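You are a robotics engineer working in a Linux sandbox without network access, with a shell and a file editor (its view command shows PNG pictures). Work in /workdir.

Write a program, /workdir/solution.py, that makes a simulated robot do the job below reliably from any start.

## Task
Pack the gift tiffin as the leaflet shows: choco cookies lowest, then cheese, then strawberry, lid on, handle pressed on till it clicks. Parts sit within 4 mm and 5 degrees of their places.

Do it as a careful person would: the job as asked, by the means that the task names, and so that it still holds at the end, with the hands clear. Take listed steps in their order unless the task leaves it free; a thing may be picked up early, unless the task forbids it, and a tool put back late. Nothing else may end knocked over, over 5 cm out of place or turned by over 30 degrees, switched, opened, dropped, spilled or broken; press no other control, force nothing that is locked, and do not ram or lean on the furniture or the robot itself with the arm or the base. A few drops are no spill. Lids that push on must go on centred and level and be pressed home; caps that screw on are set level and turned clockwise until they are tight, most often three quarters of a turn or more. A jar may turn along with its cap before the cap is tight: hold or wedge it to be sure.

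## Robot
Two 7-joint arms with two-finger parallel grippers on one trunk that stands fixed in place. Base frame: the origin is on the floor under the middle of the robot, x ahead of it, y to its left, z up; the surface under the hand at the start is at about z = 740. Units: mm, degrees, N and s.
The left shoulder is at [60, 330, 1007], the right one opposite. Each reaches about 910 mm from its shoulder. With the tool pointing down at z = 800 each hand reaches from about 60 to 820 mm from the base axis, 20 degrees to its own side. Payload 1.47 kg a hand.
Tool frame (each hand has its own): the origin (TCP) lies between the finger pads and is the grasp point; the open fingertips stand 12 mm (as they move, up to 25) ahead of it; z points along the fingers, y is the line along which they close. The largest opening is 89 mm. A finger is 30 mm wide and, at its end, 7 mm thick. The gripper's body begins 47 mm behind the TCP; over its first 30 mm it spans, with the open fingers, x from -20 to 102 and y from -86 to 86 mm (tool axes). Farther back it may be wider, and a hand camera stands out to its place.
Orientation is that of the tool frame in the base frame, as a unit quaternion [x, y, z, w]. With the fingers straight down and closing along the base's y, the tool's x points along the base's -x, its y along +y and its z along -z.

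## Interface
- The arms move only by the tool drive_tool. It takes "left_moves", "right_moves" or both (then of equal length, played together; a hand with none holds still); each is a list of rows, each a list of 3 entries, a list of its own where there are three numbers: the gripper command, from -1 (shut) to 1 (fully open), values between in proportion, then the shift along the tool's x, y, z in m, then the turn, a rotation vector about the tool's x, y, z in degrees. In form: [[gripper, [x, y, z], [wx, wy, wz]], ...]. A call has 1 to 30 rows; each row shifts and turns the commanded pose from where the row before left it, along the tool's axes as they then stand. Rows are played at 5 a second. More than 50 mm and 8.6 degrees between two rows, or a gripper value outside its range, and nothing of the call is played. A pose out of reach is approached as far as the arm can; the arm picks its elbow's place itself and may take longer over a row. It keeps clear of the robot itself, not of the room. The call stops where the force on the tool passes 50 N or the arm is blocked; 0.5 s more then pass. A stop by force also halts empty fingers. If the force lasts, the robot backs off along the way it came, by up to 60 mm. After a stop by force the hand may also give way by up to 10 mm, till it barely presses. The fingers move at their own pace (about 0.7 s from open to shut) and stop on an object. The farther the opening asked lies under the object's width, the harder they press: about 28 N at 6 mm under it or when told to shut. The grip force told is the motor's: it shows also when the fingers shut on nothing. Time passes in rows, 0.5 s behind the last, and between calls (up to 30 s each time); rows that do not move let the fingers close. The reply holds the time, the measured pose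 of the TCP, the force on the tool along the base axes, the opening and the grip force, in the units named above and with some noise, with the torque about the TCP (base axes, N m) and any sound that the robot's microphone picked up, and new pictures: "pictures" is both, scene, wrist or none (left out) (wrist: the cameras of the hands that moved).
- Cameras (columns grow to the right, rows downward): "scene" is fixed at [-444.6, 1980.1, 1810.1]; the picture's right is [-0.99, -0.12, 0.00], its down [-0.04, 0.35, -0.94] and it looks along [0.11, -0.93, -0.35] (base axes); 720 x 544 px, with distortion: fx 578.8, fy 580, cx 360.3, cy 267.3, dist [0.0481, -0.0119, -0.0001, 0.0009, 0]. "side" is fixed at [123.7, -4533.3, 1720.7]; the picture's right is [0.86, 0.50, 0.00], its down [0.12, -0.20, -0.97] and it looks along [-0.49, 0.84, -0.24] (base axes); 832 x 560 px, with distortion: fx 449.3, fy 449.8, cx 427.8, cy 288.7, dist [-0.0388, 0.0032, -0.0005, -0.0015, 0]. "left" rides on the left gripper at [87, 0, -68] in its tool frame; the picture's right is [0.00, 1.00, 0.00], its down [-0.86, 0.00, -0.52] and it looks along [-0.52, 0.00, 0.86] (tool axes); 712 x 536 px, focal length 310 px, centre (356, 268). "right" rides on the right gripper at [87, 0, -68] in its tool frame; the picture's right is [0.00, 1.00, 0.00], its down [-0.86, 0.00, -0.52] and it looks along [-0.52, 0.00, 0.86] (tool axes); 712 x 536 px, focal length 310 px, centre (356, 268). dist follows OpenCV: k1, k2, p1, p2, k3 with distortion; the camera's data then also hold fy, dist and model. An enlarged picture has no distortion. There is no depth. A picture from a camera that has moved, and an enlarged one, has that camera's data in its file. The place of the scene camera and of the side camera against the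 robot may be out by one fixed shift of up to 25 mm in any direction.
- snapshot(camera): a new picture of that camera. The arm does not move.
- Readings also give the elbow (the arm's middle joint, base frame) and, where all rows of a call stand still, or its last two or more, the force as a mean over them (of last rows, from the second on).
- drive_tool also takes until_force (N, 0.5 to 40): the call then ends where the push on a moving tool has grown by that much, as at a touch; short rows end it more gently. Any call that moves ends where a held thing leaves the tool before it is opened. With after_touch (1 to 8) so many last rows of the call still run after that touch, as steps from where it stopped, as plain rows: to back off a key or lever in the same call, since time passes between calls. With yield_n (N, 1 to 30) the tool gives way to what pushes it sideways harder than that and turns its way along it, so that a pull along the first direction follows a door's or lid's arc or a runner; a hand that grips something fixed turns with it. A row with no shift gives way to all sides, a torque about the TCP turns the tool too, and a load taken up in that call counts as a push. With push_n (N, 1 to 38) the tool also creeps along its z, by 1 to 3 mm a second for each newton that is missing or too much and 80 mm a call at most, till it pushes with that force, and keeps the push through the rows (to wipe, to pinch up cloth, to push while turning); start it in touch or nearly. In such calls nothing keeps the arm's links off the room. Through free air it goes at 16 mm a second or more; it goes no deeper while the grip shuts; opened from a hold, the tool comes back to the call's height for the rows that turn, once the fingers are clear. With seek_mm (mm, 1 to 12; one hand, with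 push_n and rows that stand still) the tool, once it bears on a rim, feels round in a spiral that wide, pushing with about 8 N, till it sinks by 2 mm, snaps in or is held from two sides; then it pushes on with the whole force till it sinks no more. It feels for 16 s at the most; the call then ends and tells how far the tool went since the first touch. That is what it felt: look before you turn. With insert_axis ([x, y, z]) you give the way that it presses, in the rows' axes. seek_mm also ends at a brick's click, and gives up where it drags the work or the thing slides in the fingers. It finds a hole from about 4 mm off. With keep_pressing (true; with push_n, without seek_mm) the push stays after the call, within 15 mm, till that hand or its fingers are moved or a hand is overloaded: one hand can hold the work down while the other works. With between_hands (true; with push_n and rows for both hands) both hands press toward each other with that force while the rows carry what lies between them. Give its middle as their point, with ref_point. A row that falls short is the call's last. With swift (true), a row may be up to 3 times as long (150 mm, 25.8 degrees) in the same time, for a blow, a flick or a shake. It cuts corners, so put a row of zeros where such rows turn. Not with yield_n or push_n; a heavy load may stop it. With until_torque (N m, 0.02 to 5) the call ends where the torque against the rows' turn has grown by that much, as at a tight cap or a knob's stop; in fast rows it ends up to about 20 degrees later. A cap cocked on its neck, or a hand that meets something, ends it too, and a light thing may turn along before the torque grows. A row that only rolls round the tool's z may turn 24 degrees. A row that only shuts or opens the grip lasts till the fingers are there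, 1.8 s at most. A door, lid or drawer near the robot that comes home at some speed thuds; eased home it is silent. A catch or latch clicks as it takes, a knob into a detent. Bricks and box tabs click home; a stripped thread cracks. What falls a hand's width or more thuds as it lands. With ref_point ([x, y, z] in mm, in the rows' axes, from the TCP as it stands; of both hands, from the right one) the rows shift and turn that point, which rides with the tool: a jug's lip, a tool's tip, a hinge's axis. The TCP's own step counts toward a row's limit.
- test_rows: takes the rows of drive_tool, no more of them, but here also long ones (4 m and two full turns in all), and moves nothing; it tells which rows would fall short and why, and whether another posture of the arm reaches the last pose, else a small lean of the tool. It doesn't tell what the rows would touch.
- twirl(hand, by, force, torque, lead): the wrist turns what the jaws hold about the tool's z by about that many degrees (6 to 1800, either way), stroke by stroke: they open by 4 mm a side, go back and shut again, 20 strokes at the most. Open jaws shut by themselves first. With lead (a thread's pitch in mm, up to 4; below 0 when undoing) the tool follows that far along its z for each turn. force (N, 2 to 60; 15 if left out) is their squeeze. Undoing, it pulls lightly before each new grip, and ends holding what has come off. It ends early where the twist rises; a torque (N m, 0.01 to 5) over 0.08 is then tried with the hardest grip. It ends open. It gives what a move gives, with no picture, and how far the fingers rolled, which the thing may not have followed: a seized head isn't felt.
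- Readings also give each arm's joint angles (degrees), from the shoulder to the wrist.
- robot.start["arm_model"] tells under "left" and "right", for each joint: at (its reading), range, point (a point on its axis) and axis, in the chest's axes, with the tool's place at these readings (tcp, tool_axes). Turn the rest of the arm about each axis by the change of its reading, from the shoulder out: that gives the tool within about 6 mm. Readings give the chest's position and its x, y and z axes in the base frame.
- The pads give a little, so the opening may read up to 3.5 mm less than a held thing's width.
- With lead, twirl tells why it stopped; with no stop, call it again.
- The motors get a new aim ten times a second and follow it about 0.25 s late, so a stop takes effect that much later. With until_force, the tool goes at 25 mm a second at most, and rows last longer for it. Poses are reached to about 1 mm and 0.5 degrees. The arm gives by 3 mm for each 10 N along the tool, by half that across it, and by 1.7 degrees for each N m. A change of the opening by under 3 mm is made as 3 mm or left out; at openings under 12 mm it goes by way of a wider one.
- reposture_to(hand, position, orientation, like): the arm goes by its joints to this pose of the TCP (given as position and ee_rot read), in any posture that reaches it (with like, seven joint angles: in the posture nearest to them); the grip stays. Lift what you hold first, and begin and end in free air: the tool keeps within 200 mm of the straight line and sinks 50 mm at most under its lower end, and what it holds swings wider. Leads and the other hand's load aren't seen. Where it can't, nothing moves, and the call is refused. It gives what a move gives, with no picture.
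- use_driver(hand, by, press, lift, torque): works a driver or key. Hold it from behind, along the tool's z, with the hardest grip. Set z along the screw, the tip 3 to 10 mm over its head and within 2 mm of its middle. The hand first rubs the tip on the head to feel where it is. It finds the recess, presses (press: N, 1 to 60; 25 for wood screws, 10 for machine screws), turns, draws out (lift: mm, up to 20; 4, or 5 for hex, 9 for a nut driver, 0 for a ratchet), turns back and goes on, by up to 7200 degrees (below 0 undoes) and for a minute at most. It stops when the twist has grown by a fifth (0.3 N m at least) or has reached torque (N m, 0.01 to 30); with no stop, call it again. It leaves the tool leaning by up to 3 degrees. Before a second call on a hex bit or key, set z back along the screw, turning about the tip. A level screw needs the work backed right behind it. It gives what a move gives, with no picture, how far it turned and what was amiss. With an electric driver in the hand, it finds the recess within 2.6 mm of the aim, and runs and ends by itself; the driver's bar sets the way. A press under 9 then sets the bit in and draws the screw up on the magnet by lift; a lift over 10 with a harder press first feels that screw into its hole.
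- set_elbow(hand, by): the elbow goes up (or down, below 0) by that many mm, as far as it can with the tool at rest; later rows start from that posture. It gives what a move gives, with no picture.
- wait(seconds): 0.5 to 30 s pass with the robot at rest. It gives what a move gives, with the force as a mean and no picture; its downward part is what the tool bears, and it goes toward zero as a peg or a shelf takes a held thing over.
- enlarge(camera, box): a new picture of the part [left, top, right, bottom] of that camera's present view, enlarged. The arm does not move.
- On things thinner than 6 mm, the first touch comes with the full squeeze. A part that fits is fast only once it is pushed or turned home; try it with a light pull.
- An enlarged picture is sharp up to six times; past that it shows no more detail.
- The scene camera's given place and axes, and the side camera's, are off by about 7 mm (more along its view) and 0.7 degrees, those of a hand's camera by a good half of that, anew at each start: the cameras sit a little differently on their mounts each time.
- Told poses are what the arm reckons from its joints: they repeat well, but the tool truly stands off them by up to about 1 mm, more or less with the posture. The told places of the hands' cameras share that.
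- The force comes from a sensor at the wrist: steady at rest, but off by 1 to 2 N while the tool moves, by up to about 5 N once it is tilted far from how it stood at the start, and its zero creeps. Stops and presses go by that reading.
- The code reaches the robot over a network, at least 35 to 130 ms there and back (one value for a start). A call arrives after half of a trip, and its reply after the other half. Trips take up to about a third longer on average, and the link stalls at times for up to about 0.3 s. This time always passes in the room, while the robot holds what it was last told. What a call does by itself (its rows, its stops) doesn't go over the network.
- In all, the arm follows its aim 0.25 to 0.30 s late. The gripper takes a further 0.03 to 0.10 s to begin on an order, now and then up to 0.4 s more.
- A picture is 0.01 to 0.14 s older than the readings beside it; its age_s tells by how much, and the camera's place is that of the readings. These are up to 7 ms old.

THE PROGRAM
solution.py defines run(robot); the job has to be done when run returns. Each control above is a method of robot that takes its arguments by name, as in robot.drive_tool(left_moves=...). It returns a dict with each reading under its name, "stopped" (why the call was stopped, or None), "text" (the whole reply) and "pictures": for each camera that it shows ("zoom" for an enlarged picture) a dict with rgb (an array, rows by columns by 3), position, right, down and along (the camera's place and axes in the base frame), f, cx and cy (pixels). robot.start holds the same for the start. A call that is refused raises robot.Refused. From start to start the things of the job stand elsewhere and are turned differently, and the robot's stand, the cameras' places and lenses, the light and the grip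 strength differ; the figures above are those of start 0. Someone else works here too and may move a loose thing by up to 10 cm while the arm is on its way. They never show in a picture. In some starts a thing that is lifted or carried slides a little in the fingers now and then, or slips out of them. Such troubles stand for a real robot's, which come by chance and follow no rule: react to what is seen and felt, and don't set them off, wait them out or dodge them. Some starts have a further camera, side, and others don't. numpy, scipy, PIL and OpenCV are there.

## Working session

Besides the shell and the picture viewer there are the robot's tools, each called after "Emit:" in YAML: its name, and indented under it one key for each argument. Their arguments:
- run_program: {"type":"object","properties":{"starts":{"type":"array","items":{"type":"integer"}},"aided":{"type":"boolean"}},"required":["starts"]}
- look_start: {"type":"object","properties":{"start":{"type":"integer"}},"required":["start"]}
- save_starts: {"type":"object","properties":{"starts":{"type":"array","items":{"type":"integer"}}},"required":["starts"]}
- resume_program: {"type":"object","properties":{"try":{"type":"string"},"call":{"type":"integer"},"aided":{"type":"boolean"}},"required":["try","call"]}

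Start 0 reads:
time: 0.0
left_position: [440.6, 141.2, 994.5]
left_ee_rot: [-0.003, 1.0, -0.001, -0.001]
left_wrist_force: [0.0, 0.0, 0.0]
left_moment: [0.0, 0.0, 0.0]
left_grip_width: 88.8
left_gripper_force: 0.2
left_joint angles: [79.0, -14.7, -48.3, 122.3, -11.6, 68.0, -143.7]
left_elbow: [91.1, 377.1, 1299.2]
right_position: [434.9, -313.5, 1034.4]
right_ee_rot: [-0.001, 1.0, 0.0, 0.0]
right_wrist_force: [0.0, 0.0, 0.0]
right_moment: [0.0, 0.0, 0.0]
right_grip_width: 88.8
right_gripper_force: 0.1
right_joint angles: [64.2, -33.9, -48.4, 124.7, -25.0, 80.3, -154.4]
right_elbow: [37.2, -467.8, 1270.2]
chest position: [-0.1, -0.0, 1006.9]
chest axes: [[1.0, 0.0004, 0.0], [-0.0004, 1.0, 0.0], [0.0, 0.0, 1.0]]
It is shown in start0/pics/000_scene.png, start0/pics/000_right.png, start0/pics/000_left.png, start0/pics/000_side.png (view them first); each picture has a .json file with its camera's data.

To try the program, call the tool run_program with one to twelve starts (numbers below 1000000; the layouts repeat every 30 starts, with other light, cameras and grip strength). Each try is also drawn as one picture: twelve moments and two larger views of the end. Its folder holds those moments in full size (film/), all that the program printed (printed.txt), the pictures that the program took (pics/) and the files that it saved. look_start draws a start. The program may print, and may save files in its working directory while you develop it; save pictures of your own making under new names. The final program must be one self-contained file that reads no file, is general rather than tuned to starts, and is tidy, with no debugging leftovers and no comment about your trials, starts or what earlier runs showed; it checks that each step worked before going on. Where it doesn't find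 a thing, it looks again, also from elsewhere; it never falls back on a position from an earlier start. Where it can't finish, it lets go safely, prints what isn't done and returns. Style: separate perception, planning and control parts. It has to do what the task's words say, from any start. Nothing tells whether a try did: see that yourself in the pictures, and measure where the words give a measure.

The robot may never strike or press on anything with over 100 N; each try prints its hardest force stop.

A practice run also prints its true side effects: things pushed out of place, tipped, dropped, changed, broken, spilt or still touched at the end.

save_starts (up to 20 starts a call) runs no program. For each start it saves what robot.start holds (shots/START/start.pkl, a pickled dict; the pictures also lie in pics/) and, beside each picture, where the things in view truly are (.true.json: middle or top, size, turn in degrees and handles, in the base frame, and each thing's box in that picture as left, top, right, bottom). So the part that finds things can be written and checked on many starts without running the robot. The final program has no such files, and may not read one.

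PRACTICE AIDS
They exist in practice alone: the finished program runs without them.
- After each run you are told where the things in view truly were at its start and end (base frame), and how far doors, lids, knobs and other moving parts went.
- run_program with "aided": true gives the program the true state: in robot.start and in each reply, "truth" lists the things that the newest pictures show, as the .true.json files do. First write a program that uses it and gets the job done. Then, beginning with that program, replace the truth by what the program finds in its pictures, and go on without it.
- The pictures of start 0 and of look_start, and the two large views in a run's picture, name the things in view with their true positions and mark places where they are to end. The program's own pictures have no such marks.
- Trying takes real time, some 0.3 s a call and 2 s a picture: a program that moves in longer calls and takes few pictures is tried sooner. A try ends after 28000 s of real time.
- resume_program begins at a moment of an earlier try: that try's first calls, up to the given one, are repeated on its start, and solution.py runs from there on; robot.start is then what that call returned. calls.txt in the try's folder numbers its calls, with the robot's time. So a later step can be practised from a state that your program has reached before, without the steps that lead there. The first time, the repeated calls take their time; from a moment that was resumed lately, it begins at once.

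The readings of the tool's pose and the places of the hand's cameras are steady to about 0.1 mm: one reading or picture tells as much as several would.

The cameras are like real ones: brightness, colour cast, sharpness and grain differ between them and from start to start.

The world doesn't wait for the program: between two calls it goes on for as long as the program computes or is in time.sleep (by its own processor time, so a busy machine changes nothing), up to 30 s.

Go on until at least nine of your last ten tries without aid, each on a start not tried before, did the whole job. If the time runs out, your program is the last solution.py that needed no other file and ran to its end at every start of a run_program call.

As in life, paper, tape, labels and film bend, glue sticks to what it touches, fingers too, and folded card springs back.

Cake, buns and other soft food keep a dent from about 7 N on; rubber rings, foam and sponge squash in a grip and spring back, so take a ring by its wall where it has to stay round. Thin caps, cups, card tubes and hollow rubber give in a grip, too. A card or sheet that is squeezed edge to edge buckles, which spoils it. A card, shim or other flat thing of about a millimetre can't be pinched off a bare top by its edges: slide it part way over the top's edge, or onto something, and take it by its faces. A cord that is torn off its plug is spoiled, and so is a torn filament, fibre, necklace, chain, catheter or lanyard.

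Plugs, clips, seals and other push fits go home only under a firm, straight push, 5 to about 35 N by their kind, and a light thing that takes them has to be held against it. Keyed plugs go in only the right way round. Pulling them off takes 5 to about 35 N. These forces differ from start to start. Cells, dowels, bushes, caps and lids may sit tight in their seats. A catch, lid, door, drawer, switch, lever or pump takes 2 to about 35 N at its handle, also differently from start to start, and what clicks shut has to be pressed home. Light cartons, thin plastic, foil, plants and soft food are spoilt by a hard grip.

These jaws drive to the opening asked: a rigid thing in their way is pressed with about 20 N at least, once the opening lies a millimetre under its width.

```bash
cd /workdir && ls -laR . | head -60 && cat start0/pics/*.json && nproc && free -g && python3 --version
```

```text
.:
total 16
drwxr-xr-x  4 agent agent 4096 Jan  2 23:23 .
drwxr-xr-x 22 root  root  4096 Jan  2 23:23 ..
drwxr-xr-x  2 agent agent 4096 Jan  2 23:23 pics
drwxr-xr-x  3 agent agent 4096 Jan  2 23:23 start0

./pics:
total 8
drwxr-xr-x 2 agent agent 4096 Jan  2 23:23 .
drwxr-xr-x 4 agent agent 4096 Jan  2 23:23 ..

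./start0:
total 12
drwxr-xr-x 3 agent agent 4096 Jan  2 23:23 .
drwxr-xr-x 4 agent agent 4096 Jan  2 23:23 ..
drwxr-xr-x 2 agent agent 4096 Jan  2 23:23 pics

./start0/pics:
total 2180
drwxr-xr-x 2 agent agent   4096 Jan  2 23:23 .
drwxr-xr-x 3 agent agent   4096 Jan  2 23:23 ..
-rw-r--r-- 1 agent agent    194 Jan  1  1970 000_left.json
-rw-r--r-- 1 agent agent 514347 Jan  1  1970 000_left.png
-rw-r--r-- 1 agent agent    194 Jan  1  1970 000_right.json
-rw-r--r-- 1 agent agent 514614 Jan  1  1970 000_right.png
-rw-r--r-- 1 agent agent    278 Jan  1  1970 000_scene.json
-rw-r--r-- 1 agent agent 561116 Jan  1  1970 000_scene.png
-rw-r--r-- 1 agent agent    276 Jan  1  1970 000_side.json
-rw-r--r-- 1 agent agent 613986 Jan  1  1970 000_side.png
{"position": [354.3, 141.0, 1062.2], "right": [-0.0062, 1.0, -0.0011], "down": [0.8563, 0.0058, 0.5164], "along": [0.5164, 0.0023, -0.8564], "f": 309.6, "cx": 356.0, "cy": 268.0, "age_s": 0.089}{"position": [347.9, -313.7, 1102.1], "right": [-0.0005, 1.0, 0.0005], "down": [0.8552, 0.0002, 0.5182], "along": [0.5182, 0.0007, -0.8552], "f": 309.6, "cx": 356.0, "cy": 268.0, "age_s": 0.067}{"position": [-444.6, 1980.1, 1810.1], "right": [-0.9933, -0.1158, 0.0], "down": [-0.0406, 0.3478, -0.9367], "along": [0.1085, -0.9304, -0.3502], "f": 578.8, "cx": 360.3, "cy": 267.3, "fy": 580.0, "dist": [0.0481, -0.0119, -0.0001, 0.0009, 0], "model": "radial", "age_s": 0.084}{"position": [123.7, -4533.3, 1720.7], "right": [0.8633, 0.5047, 0.0], "down": [0.1196, -0.2046, -0.9715], "along": [-0.4903, 0.8387, -0.237], "f": 449.3, "cx": 427.8, "cy": 288.7, "fy": 449.8, "dist": [-0.0388, 0.0032, -0.0005, -0.0015, 0], "model": "radial", "age_s": 0.075}2
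               total        used        free      shared  buff/cache   available
Mem:               3           0           3           0           0           3
Swap:              0           0           0
Python 3.13.15
```

View /workdir/start0/pics/000_scene.png

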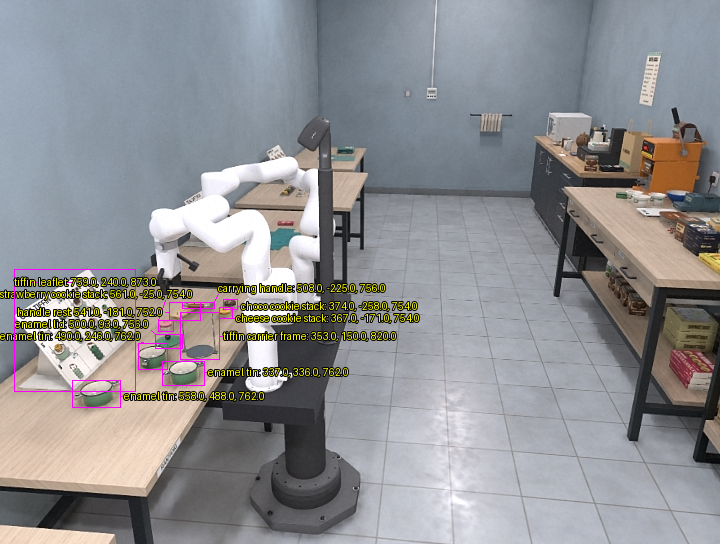

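View /workdir/start0/pics/000_right.png

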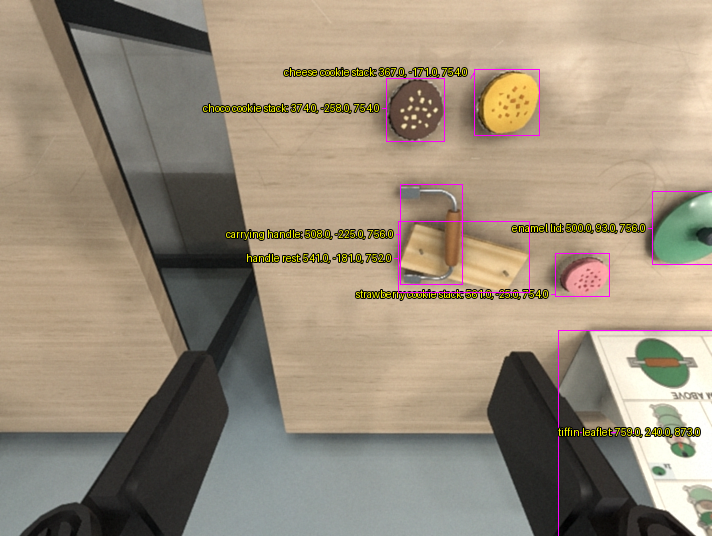

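View /workdir/start0/pics/000_left.png

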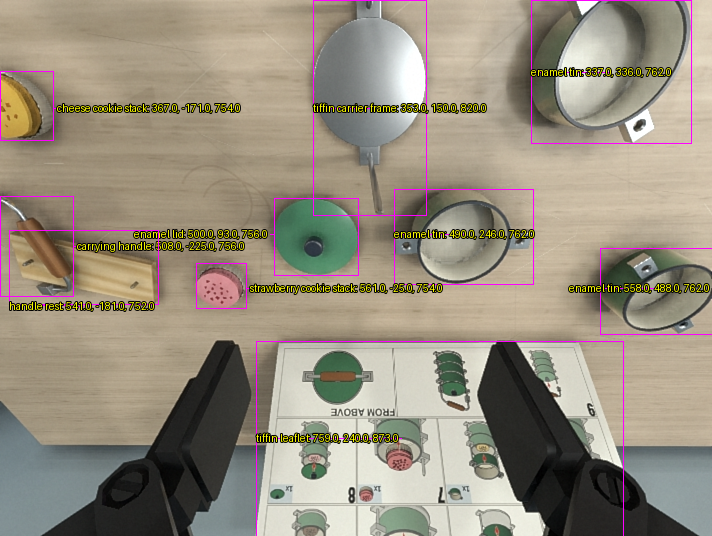

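View /workdir/start0/pics/000_side.png

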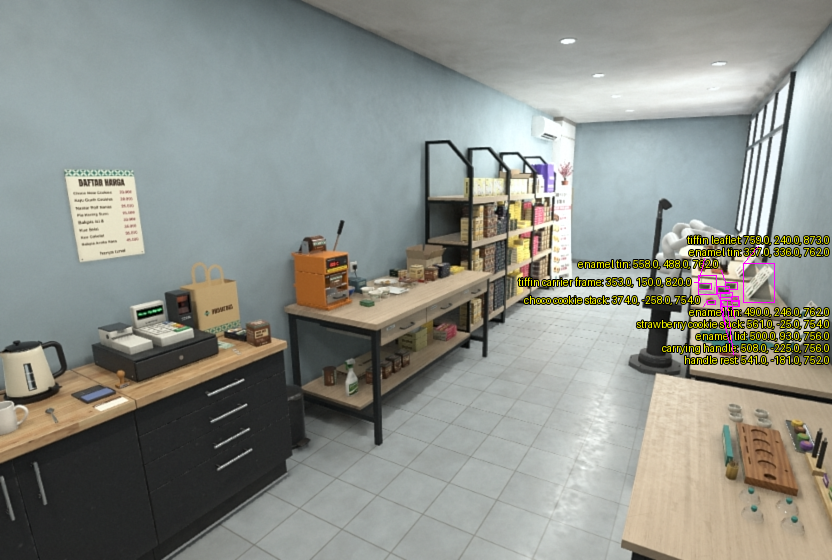

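Emit:
save_starts:
  starts: [0,1,2,3,4,5,6,7,8,9,10,11,12,13,14,15,16,17,18,19]

```text
shots/0: start.pkl, pics/000_scene.true.json, pics/000_right.true.json, pics/000_left.true.json, pics/000_side.true.json
shots/1: start.pkl, pics/000_scene.true.json, pics/000_right.true.json, pics/000_left.true.json, pics/000_side.true.json
shots/2: start.pkl, pics/000_scene.true.json, pics/000_right.true.json, pics/000_left.true.json, pics/000_side.true.json
shots/3: start.pkl, pics/000_scene.true.json, pics/000_right.true.json, pics/000_left.true.json, pics/000_side.true.json
shots/4: start.pkl, pics/000_scene.true.json, pics/000_right.true.json, pics/000_left.true.json, pics/000_side.true.json
shots/5: start.pkl, pics/000_scene.true.json, pics/000_right.true.json, pics/000_left.true.json, pics/000_side.true.json
shots/6: start.pkl, pics/000_scene.true.json, pics/000_right.true.json, pics/000_left.true.json, pics/000_side.true.json
shots/7: start.pkl, pics/000_scene.true.json, pics/000_right.true.json, pics/000_left.true.json, pics/000_side.true.json
shots/8: start.pkl, pics/000_scene.true.json, pics/000_right.true.json, pics/000_left.true.json, pics/000_side.true.json
shots/9: start.pkl, pics/000_scene.true.json, pics/000_right.true.json, pics/000_left.true.json, pics/000_side.true.json
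shots/10: start.pkl, pics/000_scene.true.json, pics/000_right.true.json, pics/000_left.true.json, pics/000_side.true.json
shots/11: start.pkl, pics/000_scene.true.json, pics/000_right.true.json, pics/000_left.true.json, pics/000_side.true.json
shots/12: start.pkl, pics/000_scene.true.json, pics/000_right.true.json, pics/000_left.true.json, pics/000_side.true.json
shots/13: start.pkl, pics/000_scene.true.json, pics/000_right.true.json, pics/000_left.true.json, pics/000_side.true.json
shots/14: start.pkl, pics/000_scene.true.json, pics/000_right.true.json, pics/000_left.true.json, pics/000_side.true.json
shots/15: start.pkl, pics/000_scene.true.json, pics/000_right.true.json, pics/000_left.true.json, pics/000_side.true.json
shots/16: start.pkl, pics/000_scene.true.json, pics/000_right.true.json, pics/000_left.true.json, pics/000_side.true.json
shots/17: start.pkl, pics/000_scene.true.json, pics/000_right.true.json, pics/000_left.true.json, pics/000_side.true.json
shots/18: start.pkl, pics/000_scene.true.json, pics/000_right.true.json, pics/000_left.true.json, pics/000_side.true.json
shots/19: start.pkl, pics/000_scene.true.json, pics/000_right.true.json, pics/000_left.true.json, pics/000_side.true.json
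```

Emit:
look_start:
  start: 1

```text
time: 0.0
left_position: [416.5, 306.8, 1091.3]
left_ee_rot: [0.0, 1.0, 0.0, 0.0]
left_wrist_force: [0.0, 0.0, 0.0]
left_moment: [0.0, 0.0, 0.0]
left_grip_width: 88.8
left_gripper_force: 0.0
left_joint angles: [79.5, -45.9, -48.7, 116.8, -32.8, 96.3, -142.8]
left_elbow: [65.2, 519.9, 1236.2]
right_position: [388.0, -49.6, 1091.9]
right_ee_rot: [0.0, 1.0, -0.001, 0.0]
right_wrist_force: [0.0, 0.0, 0.0]
right_moment: [0.0, 0.0, 0.0]
right_grip_width: 88.8
right_gripper_force: 0.0
right_joint angles: [35.7, -9.0, 4.4, 106.2, 0.6, 82.8, -140.1]
right_elbow: [62.1, -323.1, 1305.1]
chest position: [-0.2, -0.1, 1006.8]
chest axes: [[1.0, 0.0004, 0.0], [-0.0004, 1.0, 0.0], [0.0, 0.0, 1.0]]
pictures: runs/002_start1/pics/000_scene.png, runs/002_start1/pics/000_right.png, runs/002_start1/pics/000_left.png, runs/002_start1/pics/000_side.png
```

Emit:
save_starts:
  starts: [20,21,22,23,24,25,26,27,28,29]

```text
shots/20: start.pkl, pics/000_scene.true.json, pics/000_right.true.json, pics/000_left.true.json, pics/000_side.true.json
shots/21: start.pkl, pics/000_scene.true.json, pics/000_right.true.json, pics/000_left.true.json, pics/000_side.true.json
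shots/22: start.pkl, pics/000_scene.true.json, pics/000_right.true.json, pics/000_left.true.json, pics/000_side.true.json
shots/23: start.pkl, pics/000_scene.true.json, pics/000_right.true.json, pics/000_left.true.json, pics/000_side.true.json
shots/24: start.pkl, pics/000_scene.true.json, pics/000_right.true.json, pics/000_left.true.json, pics/000_side.true.json
shots/25: start.pkl, pics/000_scene.true.json, pics/000_right.true.json, pics/000_left.true.json, pics/000_side.true.json
shots/26: start.pkl, pics/000_scene.true.json, pics/000_right.true.json, pics/000_left.true.json, pics/000_side.true.json
shots/27: start.pkl, pics/000_scene.true.json, pics/000_right.true.json, pics/000_left.true.json, pics/000_side.true.json
shots/28: start.pkl, pics/000_scene.true.json, pics/000_right.true.json, pics/000_left.true.json, pics/000_side.true.json
shots/29: start.pkl, pics/000_scene.true.json, pics/000_right.true.json, pics/000_left.true.json, pics/000_side.true.json
```

```bash
cd /workdir && cat shots/0/pics/000_scene.true.json; echo; cat shots/0/pics/000_left.true.json; echo; python3 -c "
import pickle
d=pickle.load(open('shots/0/start.pkl','rb'))
for k,v in d.items():
    if k=='pictures':
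        for c,p in v.items(): print(c,{a:(b if a!='rgb' else b.shape) for a,b in p.items()})
    else: print(k,repr(v))
"; pip list 2>/dev/null
```

```text
{"time_s": 0.0, "things": [{"name": "tiffin carrier frame", "centre": [353.0, 150.0, 820.0], "size": [134.0, 100.0, 161.0], "yaw": -178.0, "tilt": 0, "foot_top_z": [740.0, 901.0], "box": [180, 312, 219, 359]}, {"name": "enamel tin", "centre": [490.0, 246.0, 762.0], "size": [136.0, 92.0, 45.0], "yaw": 93.0, "tilt": 0, "foot_top_z": [740.0, 785.0], "box": [138, 343, 167, 369]}, {"name": "choco cookie stack", "centre": [374.0, -258.0, 754.0], "size": [54.0, 54.0, 28.0], "yaw": -168.0, "tilt": 0, "foot_top_z": [740.0, 768.0], "box": [223, 299, 237, 309]}, {"name": "enamel tin", "centre": [558.0, 488.0, 762.0], "size": [136.0, 92.0, 45.0], "yaw": 46.0, "tilt": 0, "foot_top_z": [740.0, 785.0], "box": [72, 380, 120, 407]}, {"name": "cheese cookie stack", "centre": [367.0, -171.0, 754.0], "size": [54.0, 54.0, 28.0], "yaw": 161.0, "tilt": 0, "foot_top_z": [740.0, 768.0], "box": [219, 307, 232, 318]}, {"name": "enamel tin", "centre": [337.0, 336.0, 762.0], "size": [136.0, 92.0, 45.0], "yaw": 41.0, "tilt": 0, "foot_top_z": [740.0, 785.0], "box": [162, 361, 204, 385]}, {"name": "strawberry cookie stack", "centre": [561.0, -25.0, 754.0], "size": [54.0, 54.0, 28.0], "yaw": -60.0, "tilt": 0, "foot_top_z": [740.0, 768.0], "box": [158, 320, 173, 331]}, {"name": "enamel lid", "centre": [500.0, 93.0, 756.0], "size": [94.0, 94.0, 33.0], "yaw": -177.0, "tilt": 0, "foot_top_z": [740.0, 773.0], "box": [155, 334, 182, 348]}, {"name": "carrying handle", "centre": [508.0, -225.0, 756.0], "size": [127.0, 18.0, 67.0], "yaw": -173.0, "tilt": 73, "foot_top_z": [738.0, 774.0], "box": [182, 302, 214, 308]}, {"name": "handle rest", "centre": [541.0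, -181.0, 752.0], "size": [150.0, 60.0, 25.0], "yaw": -106.0, "tilt": 0, "foot_top_z": [740.0, 765.0], "box": [169, 302, 200, 320]}, {"name": "tiffin leaflet", "centre": [759.0, 240.0, 873.0], "size": [420.0, 193.0, 265.0], "yaw": -90.0, "tilt": 0, "foot_top_z": [740.0, 1005.0], "box": [14, 269, 135, 391]}]}
{"time_s": 0.0, "things": [{"name": "tiffin carrier frame", "centre": [353.0, 150.0, 820.0], "size": [134.0, 100.0, 161.0], "yaw": -178.0, "tilt": 0, "foot_top_z": [740.0, 901.0], "box": [313, 0, 426, 215]}, {"name": "enamel tin", "centre": [490.0, 246.0, 762.0], "size": [136.0, 92.0, 45.0], "yaw": 93.0, "tilt": 0, "foot_top_z": [740.0, 785.0], "box": [394, 189, 533, 284]}, {"name": "choco cookie stack", "centre": [374.0, -258.0, 754.0], "size": [54.0, 54.0, 28.0], "yaw": -168.0, "tilt": 0, "foot_top_z": [740.0, 768.0]}, {"name": "enamel tin", "centre": [558.0, 488.0, 762.0], "size": [136.0, 92.0, 45.0], "yaw": 46.0, "tilt": 0, "foot_top_z": [740.0, 785.0], "box": [600, 248, 712, 334]}, {"name": "cheese cookie stack", "centre": [367.0, -171.0, 754.0], "size": [54.0, 54.0, 28.0], "yaw": 161.0, "tilt": 0, "foot_top_z": [740.0, 768.0], "box": [0, 71, 53, 140]}, {"name": "enamel tin", "centre": [337.0, 336.0, 762.0], "size": [136.0, 92.0, 45.0], "yaw": 41.0, "tilt": 0, "foot_top_z": [740.0, 785.0], "box": [531, 0, 691, 143]}, {"name": "strawberry cookie stack", "centre": [561.0, -25.0, 754.0], "size": [54.0, 54.0, 28.0], "yaw": -60.0, "tilt": 0, "foot_top_z": [740.0, 768.0], "box": [196, 263, 246, 308]}, {"name": "enamel lid", "centre": [500.0, 93.0, 756.0], "size": [94.0, 94.0, 33.0], "yaw": -177.0, "tilt": 0, "foot_top_z": [740.0, 773.0], "box": [274, 198, 358, 275]}, {"name": "carrying handle", "centre": [508.0, -225.0, 756.0], "size": [127.0, 18.0, 67.0], "yaw": -173.0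, "tilt": 73, "foot_top_z": [738.0, 774.0], "box": [0, 196, 73, 296]}, {"name": "handle rest", "centre": [541.0, -181.0, 752.0], "size": [150.0, 60.0, 25.0], "yaw": -106.0, "tilt": 0, "foot_top_z": [740.0, 765.0], "box": [9, 230, 158, 304]}, {"name": "tiffin leaflet", "centre": [759.0, 240.0, 873.0], "size": [420.0, 193.0, 265.0], "yaw": -90.0, "tilt": 0, "foot_top_z": [740.0, 1005.0], "box": [256, 341, 623, 536]}]}
stopped None
text 'time: 0.0\nleft_position: [440.6, 141.2, 994.5]\nleft_ee_rot: [-0.003, 1.0, -0.001, -0.001]\nleft_wrist_force: [0.0, 0.0, 0.0]\nleft_moment: [0.0, 0.0, 0.0]\nleft_grip_width: 88.8\nleft_gripper_force: 0.2\nleft_joint angles: [79.0, -14.7, -48.3, 122.3, -11.6, 68.0, -143.7]\nleft_elbow: [91.1, 377.1, 1299.2]\nright_position: [434.9, -313.5, 1034.4]\nright_ee_rot: [-0.001, 1.0, 0.0, 0.0]\nright_wrist_force: [0.0, 0.0, 0.0]\nright_moment: [0.0, 0.0, 0.0]\nright_grip_width: 88.8\nright_gripper_force: 0.1\nright_joint angles: [64.2, -33.9, -48.4, 124.7, -25.0, 80.3, -154.4]\nright_elbow: [37.2, -467.8, 1270.2]\nchest position: [-0.1, -0.0, 1006.9]\nchest axes: [[1.0, 0.0004, 0.0], [-0.0004, 1.0, 0.0], [0.0, 0.0, 1.0]]'
time 0.0
left_position [440.6, 141.2, 994.5]
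left_ee_rot [-0.003, 1.0, -0.001, -0.001]
left_wrist_force [0.0, 0.0, 0.0]
left_moment [0.0, 0.0, 0.0]
left_grip_width 88.8
left_gripper_force 0.2
left_joint angles [79.0, -14.7, -48.3, 122.3, -11.6, 68.0, -143.7]
left_elbow [91.1, 377.1, 1299.2]
right_position [434.9, -313.5, 1034.4]
right_ee_rot [-0.001, 1.0, 0.0, 0.0]
right_wrist_force [0.0, 0.0, 0.0]
right_moment [0.0, 0.0, 0.0]
right_grip_width 88.8
right_gripper_force 0.1
right_joint angles [64.2, -33.9, -48.4, 124.7, -25.0, 80.3, -154.4]
right_elbow [37.2, -467.8, 1270.2]
chest position [-0.1, -0.0, 1006.9]
chest axes [[1.0, 0.0004, 0.0], [-0.0004, 1.0, 0.0], [0.0, 0.0, 1.0]]
scene {'position': array([-444.6, 1980.1, 1810.1]), 'right': array([-0.9933, -0.1158,  0.    ]), 'down': array([-0.0406,  0.3478, -0.9367]), 'along': array([ 0.1085, -0.9304, -0.3502]), 'f': 578.8, 'cx': 360.3, 'cy': 267.3, 'fy': 580.0, 'dist': array([ 0.0481, -0.0119, -0.0001,  0.0009,  0.    ]), 'model': 'radial', 'age_s': 0.084, 'rgb': (544, 720, 3)}
right {'position': array([ 347.9, -313.7, 1102.1]), 'right': array([-5.e-04,  1.e+00,  5.e-04]), 'down': array([8.552e-01, 2.000e-04, 5.182e-01]), 'along': array([ 5.182e-01,  7.000e-04, -8.552e-01]), 'f': 309.6, 'cx': 356.0, 'cy': 268.0, 'age_s': 0.067, 'rgb': (536, 712, 3)}
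left {'position': array([ 354.3,  141. , 1062.2]), 'right': array([-0.0062,  1.    , -0.0011]), 'down': array([0.8563, 0.0058, 0.5164]), 'along': array([ 0.5164,  0.0023, -0.8564]), 'f': 309.6, 'cx': 356.0, 'cy': 268.0, 'age_s': 0.089, 'rgb': (536, 712, 3)}
side {'position': array([  123.7, -4533.3,  1720.7]), 'right': array([0.8633, 0.5047, 0.    ]), 'down': array([ 0.1196, -0.2046, -0.9715]), 'along': array([-0.4903,  0.8387, -0.237 ]), 'f': 449.3, 'cx': 427.8, 'cy': 288.7, 'fy': 449.8, 'dist': array([-0.0388,  0.0032, -0.0005, -0.0015,  0.    ]), 'model': 'radial', 'age_s': 0.075, 'rgb': (560, 832, 3)}
arm_model {'left': {'at': [78.98, -14.66, -48.31, 122.3, -11.6, 68.03, -143.66], 'range': [[-175.0, 175.0], [-116.0, 118.0], [-175.0, 175.0], [-3.0, 181.0], [-175.0, 175.0], [-95.0, 178.0], [-175.0, 175.0]], 'point': [[60.0, 330.0, 0.0], [60.0, 330.0, 0.0], [45.8, 402.8, 283.5], [90.8, 377.1, 292.3], [379.7, 186.2, 234.4], [379.7, 186.2, 234.4], [441.0, 141.4, 137.3]], 'axis': [[0.0, 0.0, -1.0], [0.9816, 0.1912, 0.0], [0.0484, -0.2485, -0.9674], [0.5147, 0.8363, -0.1891], [-0.7495, 0.5459, 0.3746], [0.5879, 0.8089, -0.0027], [0.002, 0.0019, 1.0]], 'slides': [False, False, False, False, False, False, False], 'tcp': [440.7, 141.1, -12.5], 'tool_axes': [[-1.0, -0.0058, 0.002], [-0.0058, 1.0, -0.0019], [-0.002, -0.0019, -1.0]]}, 'right': {'at': [64.22, -33.87, -48.4, 124.71, -25.02, 80.27, -154.39], 'range': [[-175.0, 175.0], [-116.0, 118.0], [-175.0, 175.0], [-3.0, 181.0], [-175.0, 175.0], [-95.0, 178.0], [-175.0, 175.0]], 'point': [[60.0, -330.0, 0.0], [60.0, -330.0, 0.0], [-11.0, -477.0, 243.3], [36.9, -468.0, 262.7], [366.1, -346.4, 274.2], [366.1, -346.4, 274.2], [434.7, -313.5, 177.2]], 'axis': [[0.0, 0.0, 1.0], [-0.9005, 0.435, 0.0], [-0.2424, -0.5018, 0.8303], [-0.3277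, 0.8479, 0.4167], [0.8887, 0.4264, -0.1686], [-0.4326, 0.9016, -0.0002], [0.0004, 0.0, -1.0]], 'slides': [False, False, False, False, False, False, False], 'tcp': [434.8, -313.5, 27.4], 'tool_axes': [[-1.0, -0.0005, -0.0004], [-0.0005, 1.0, 0.0], [0.0004, 0.0, -1.0]]}}
```

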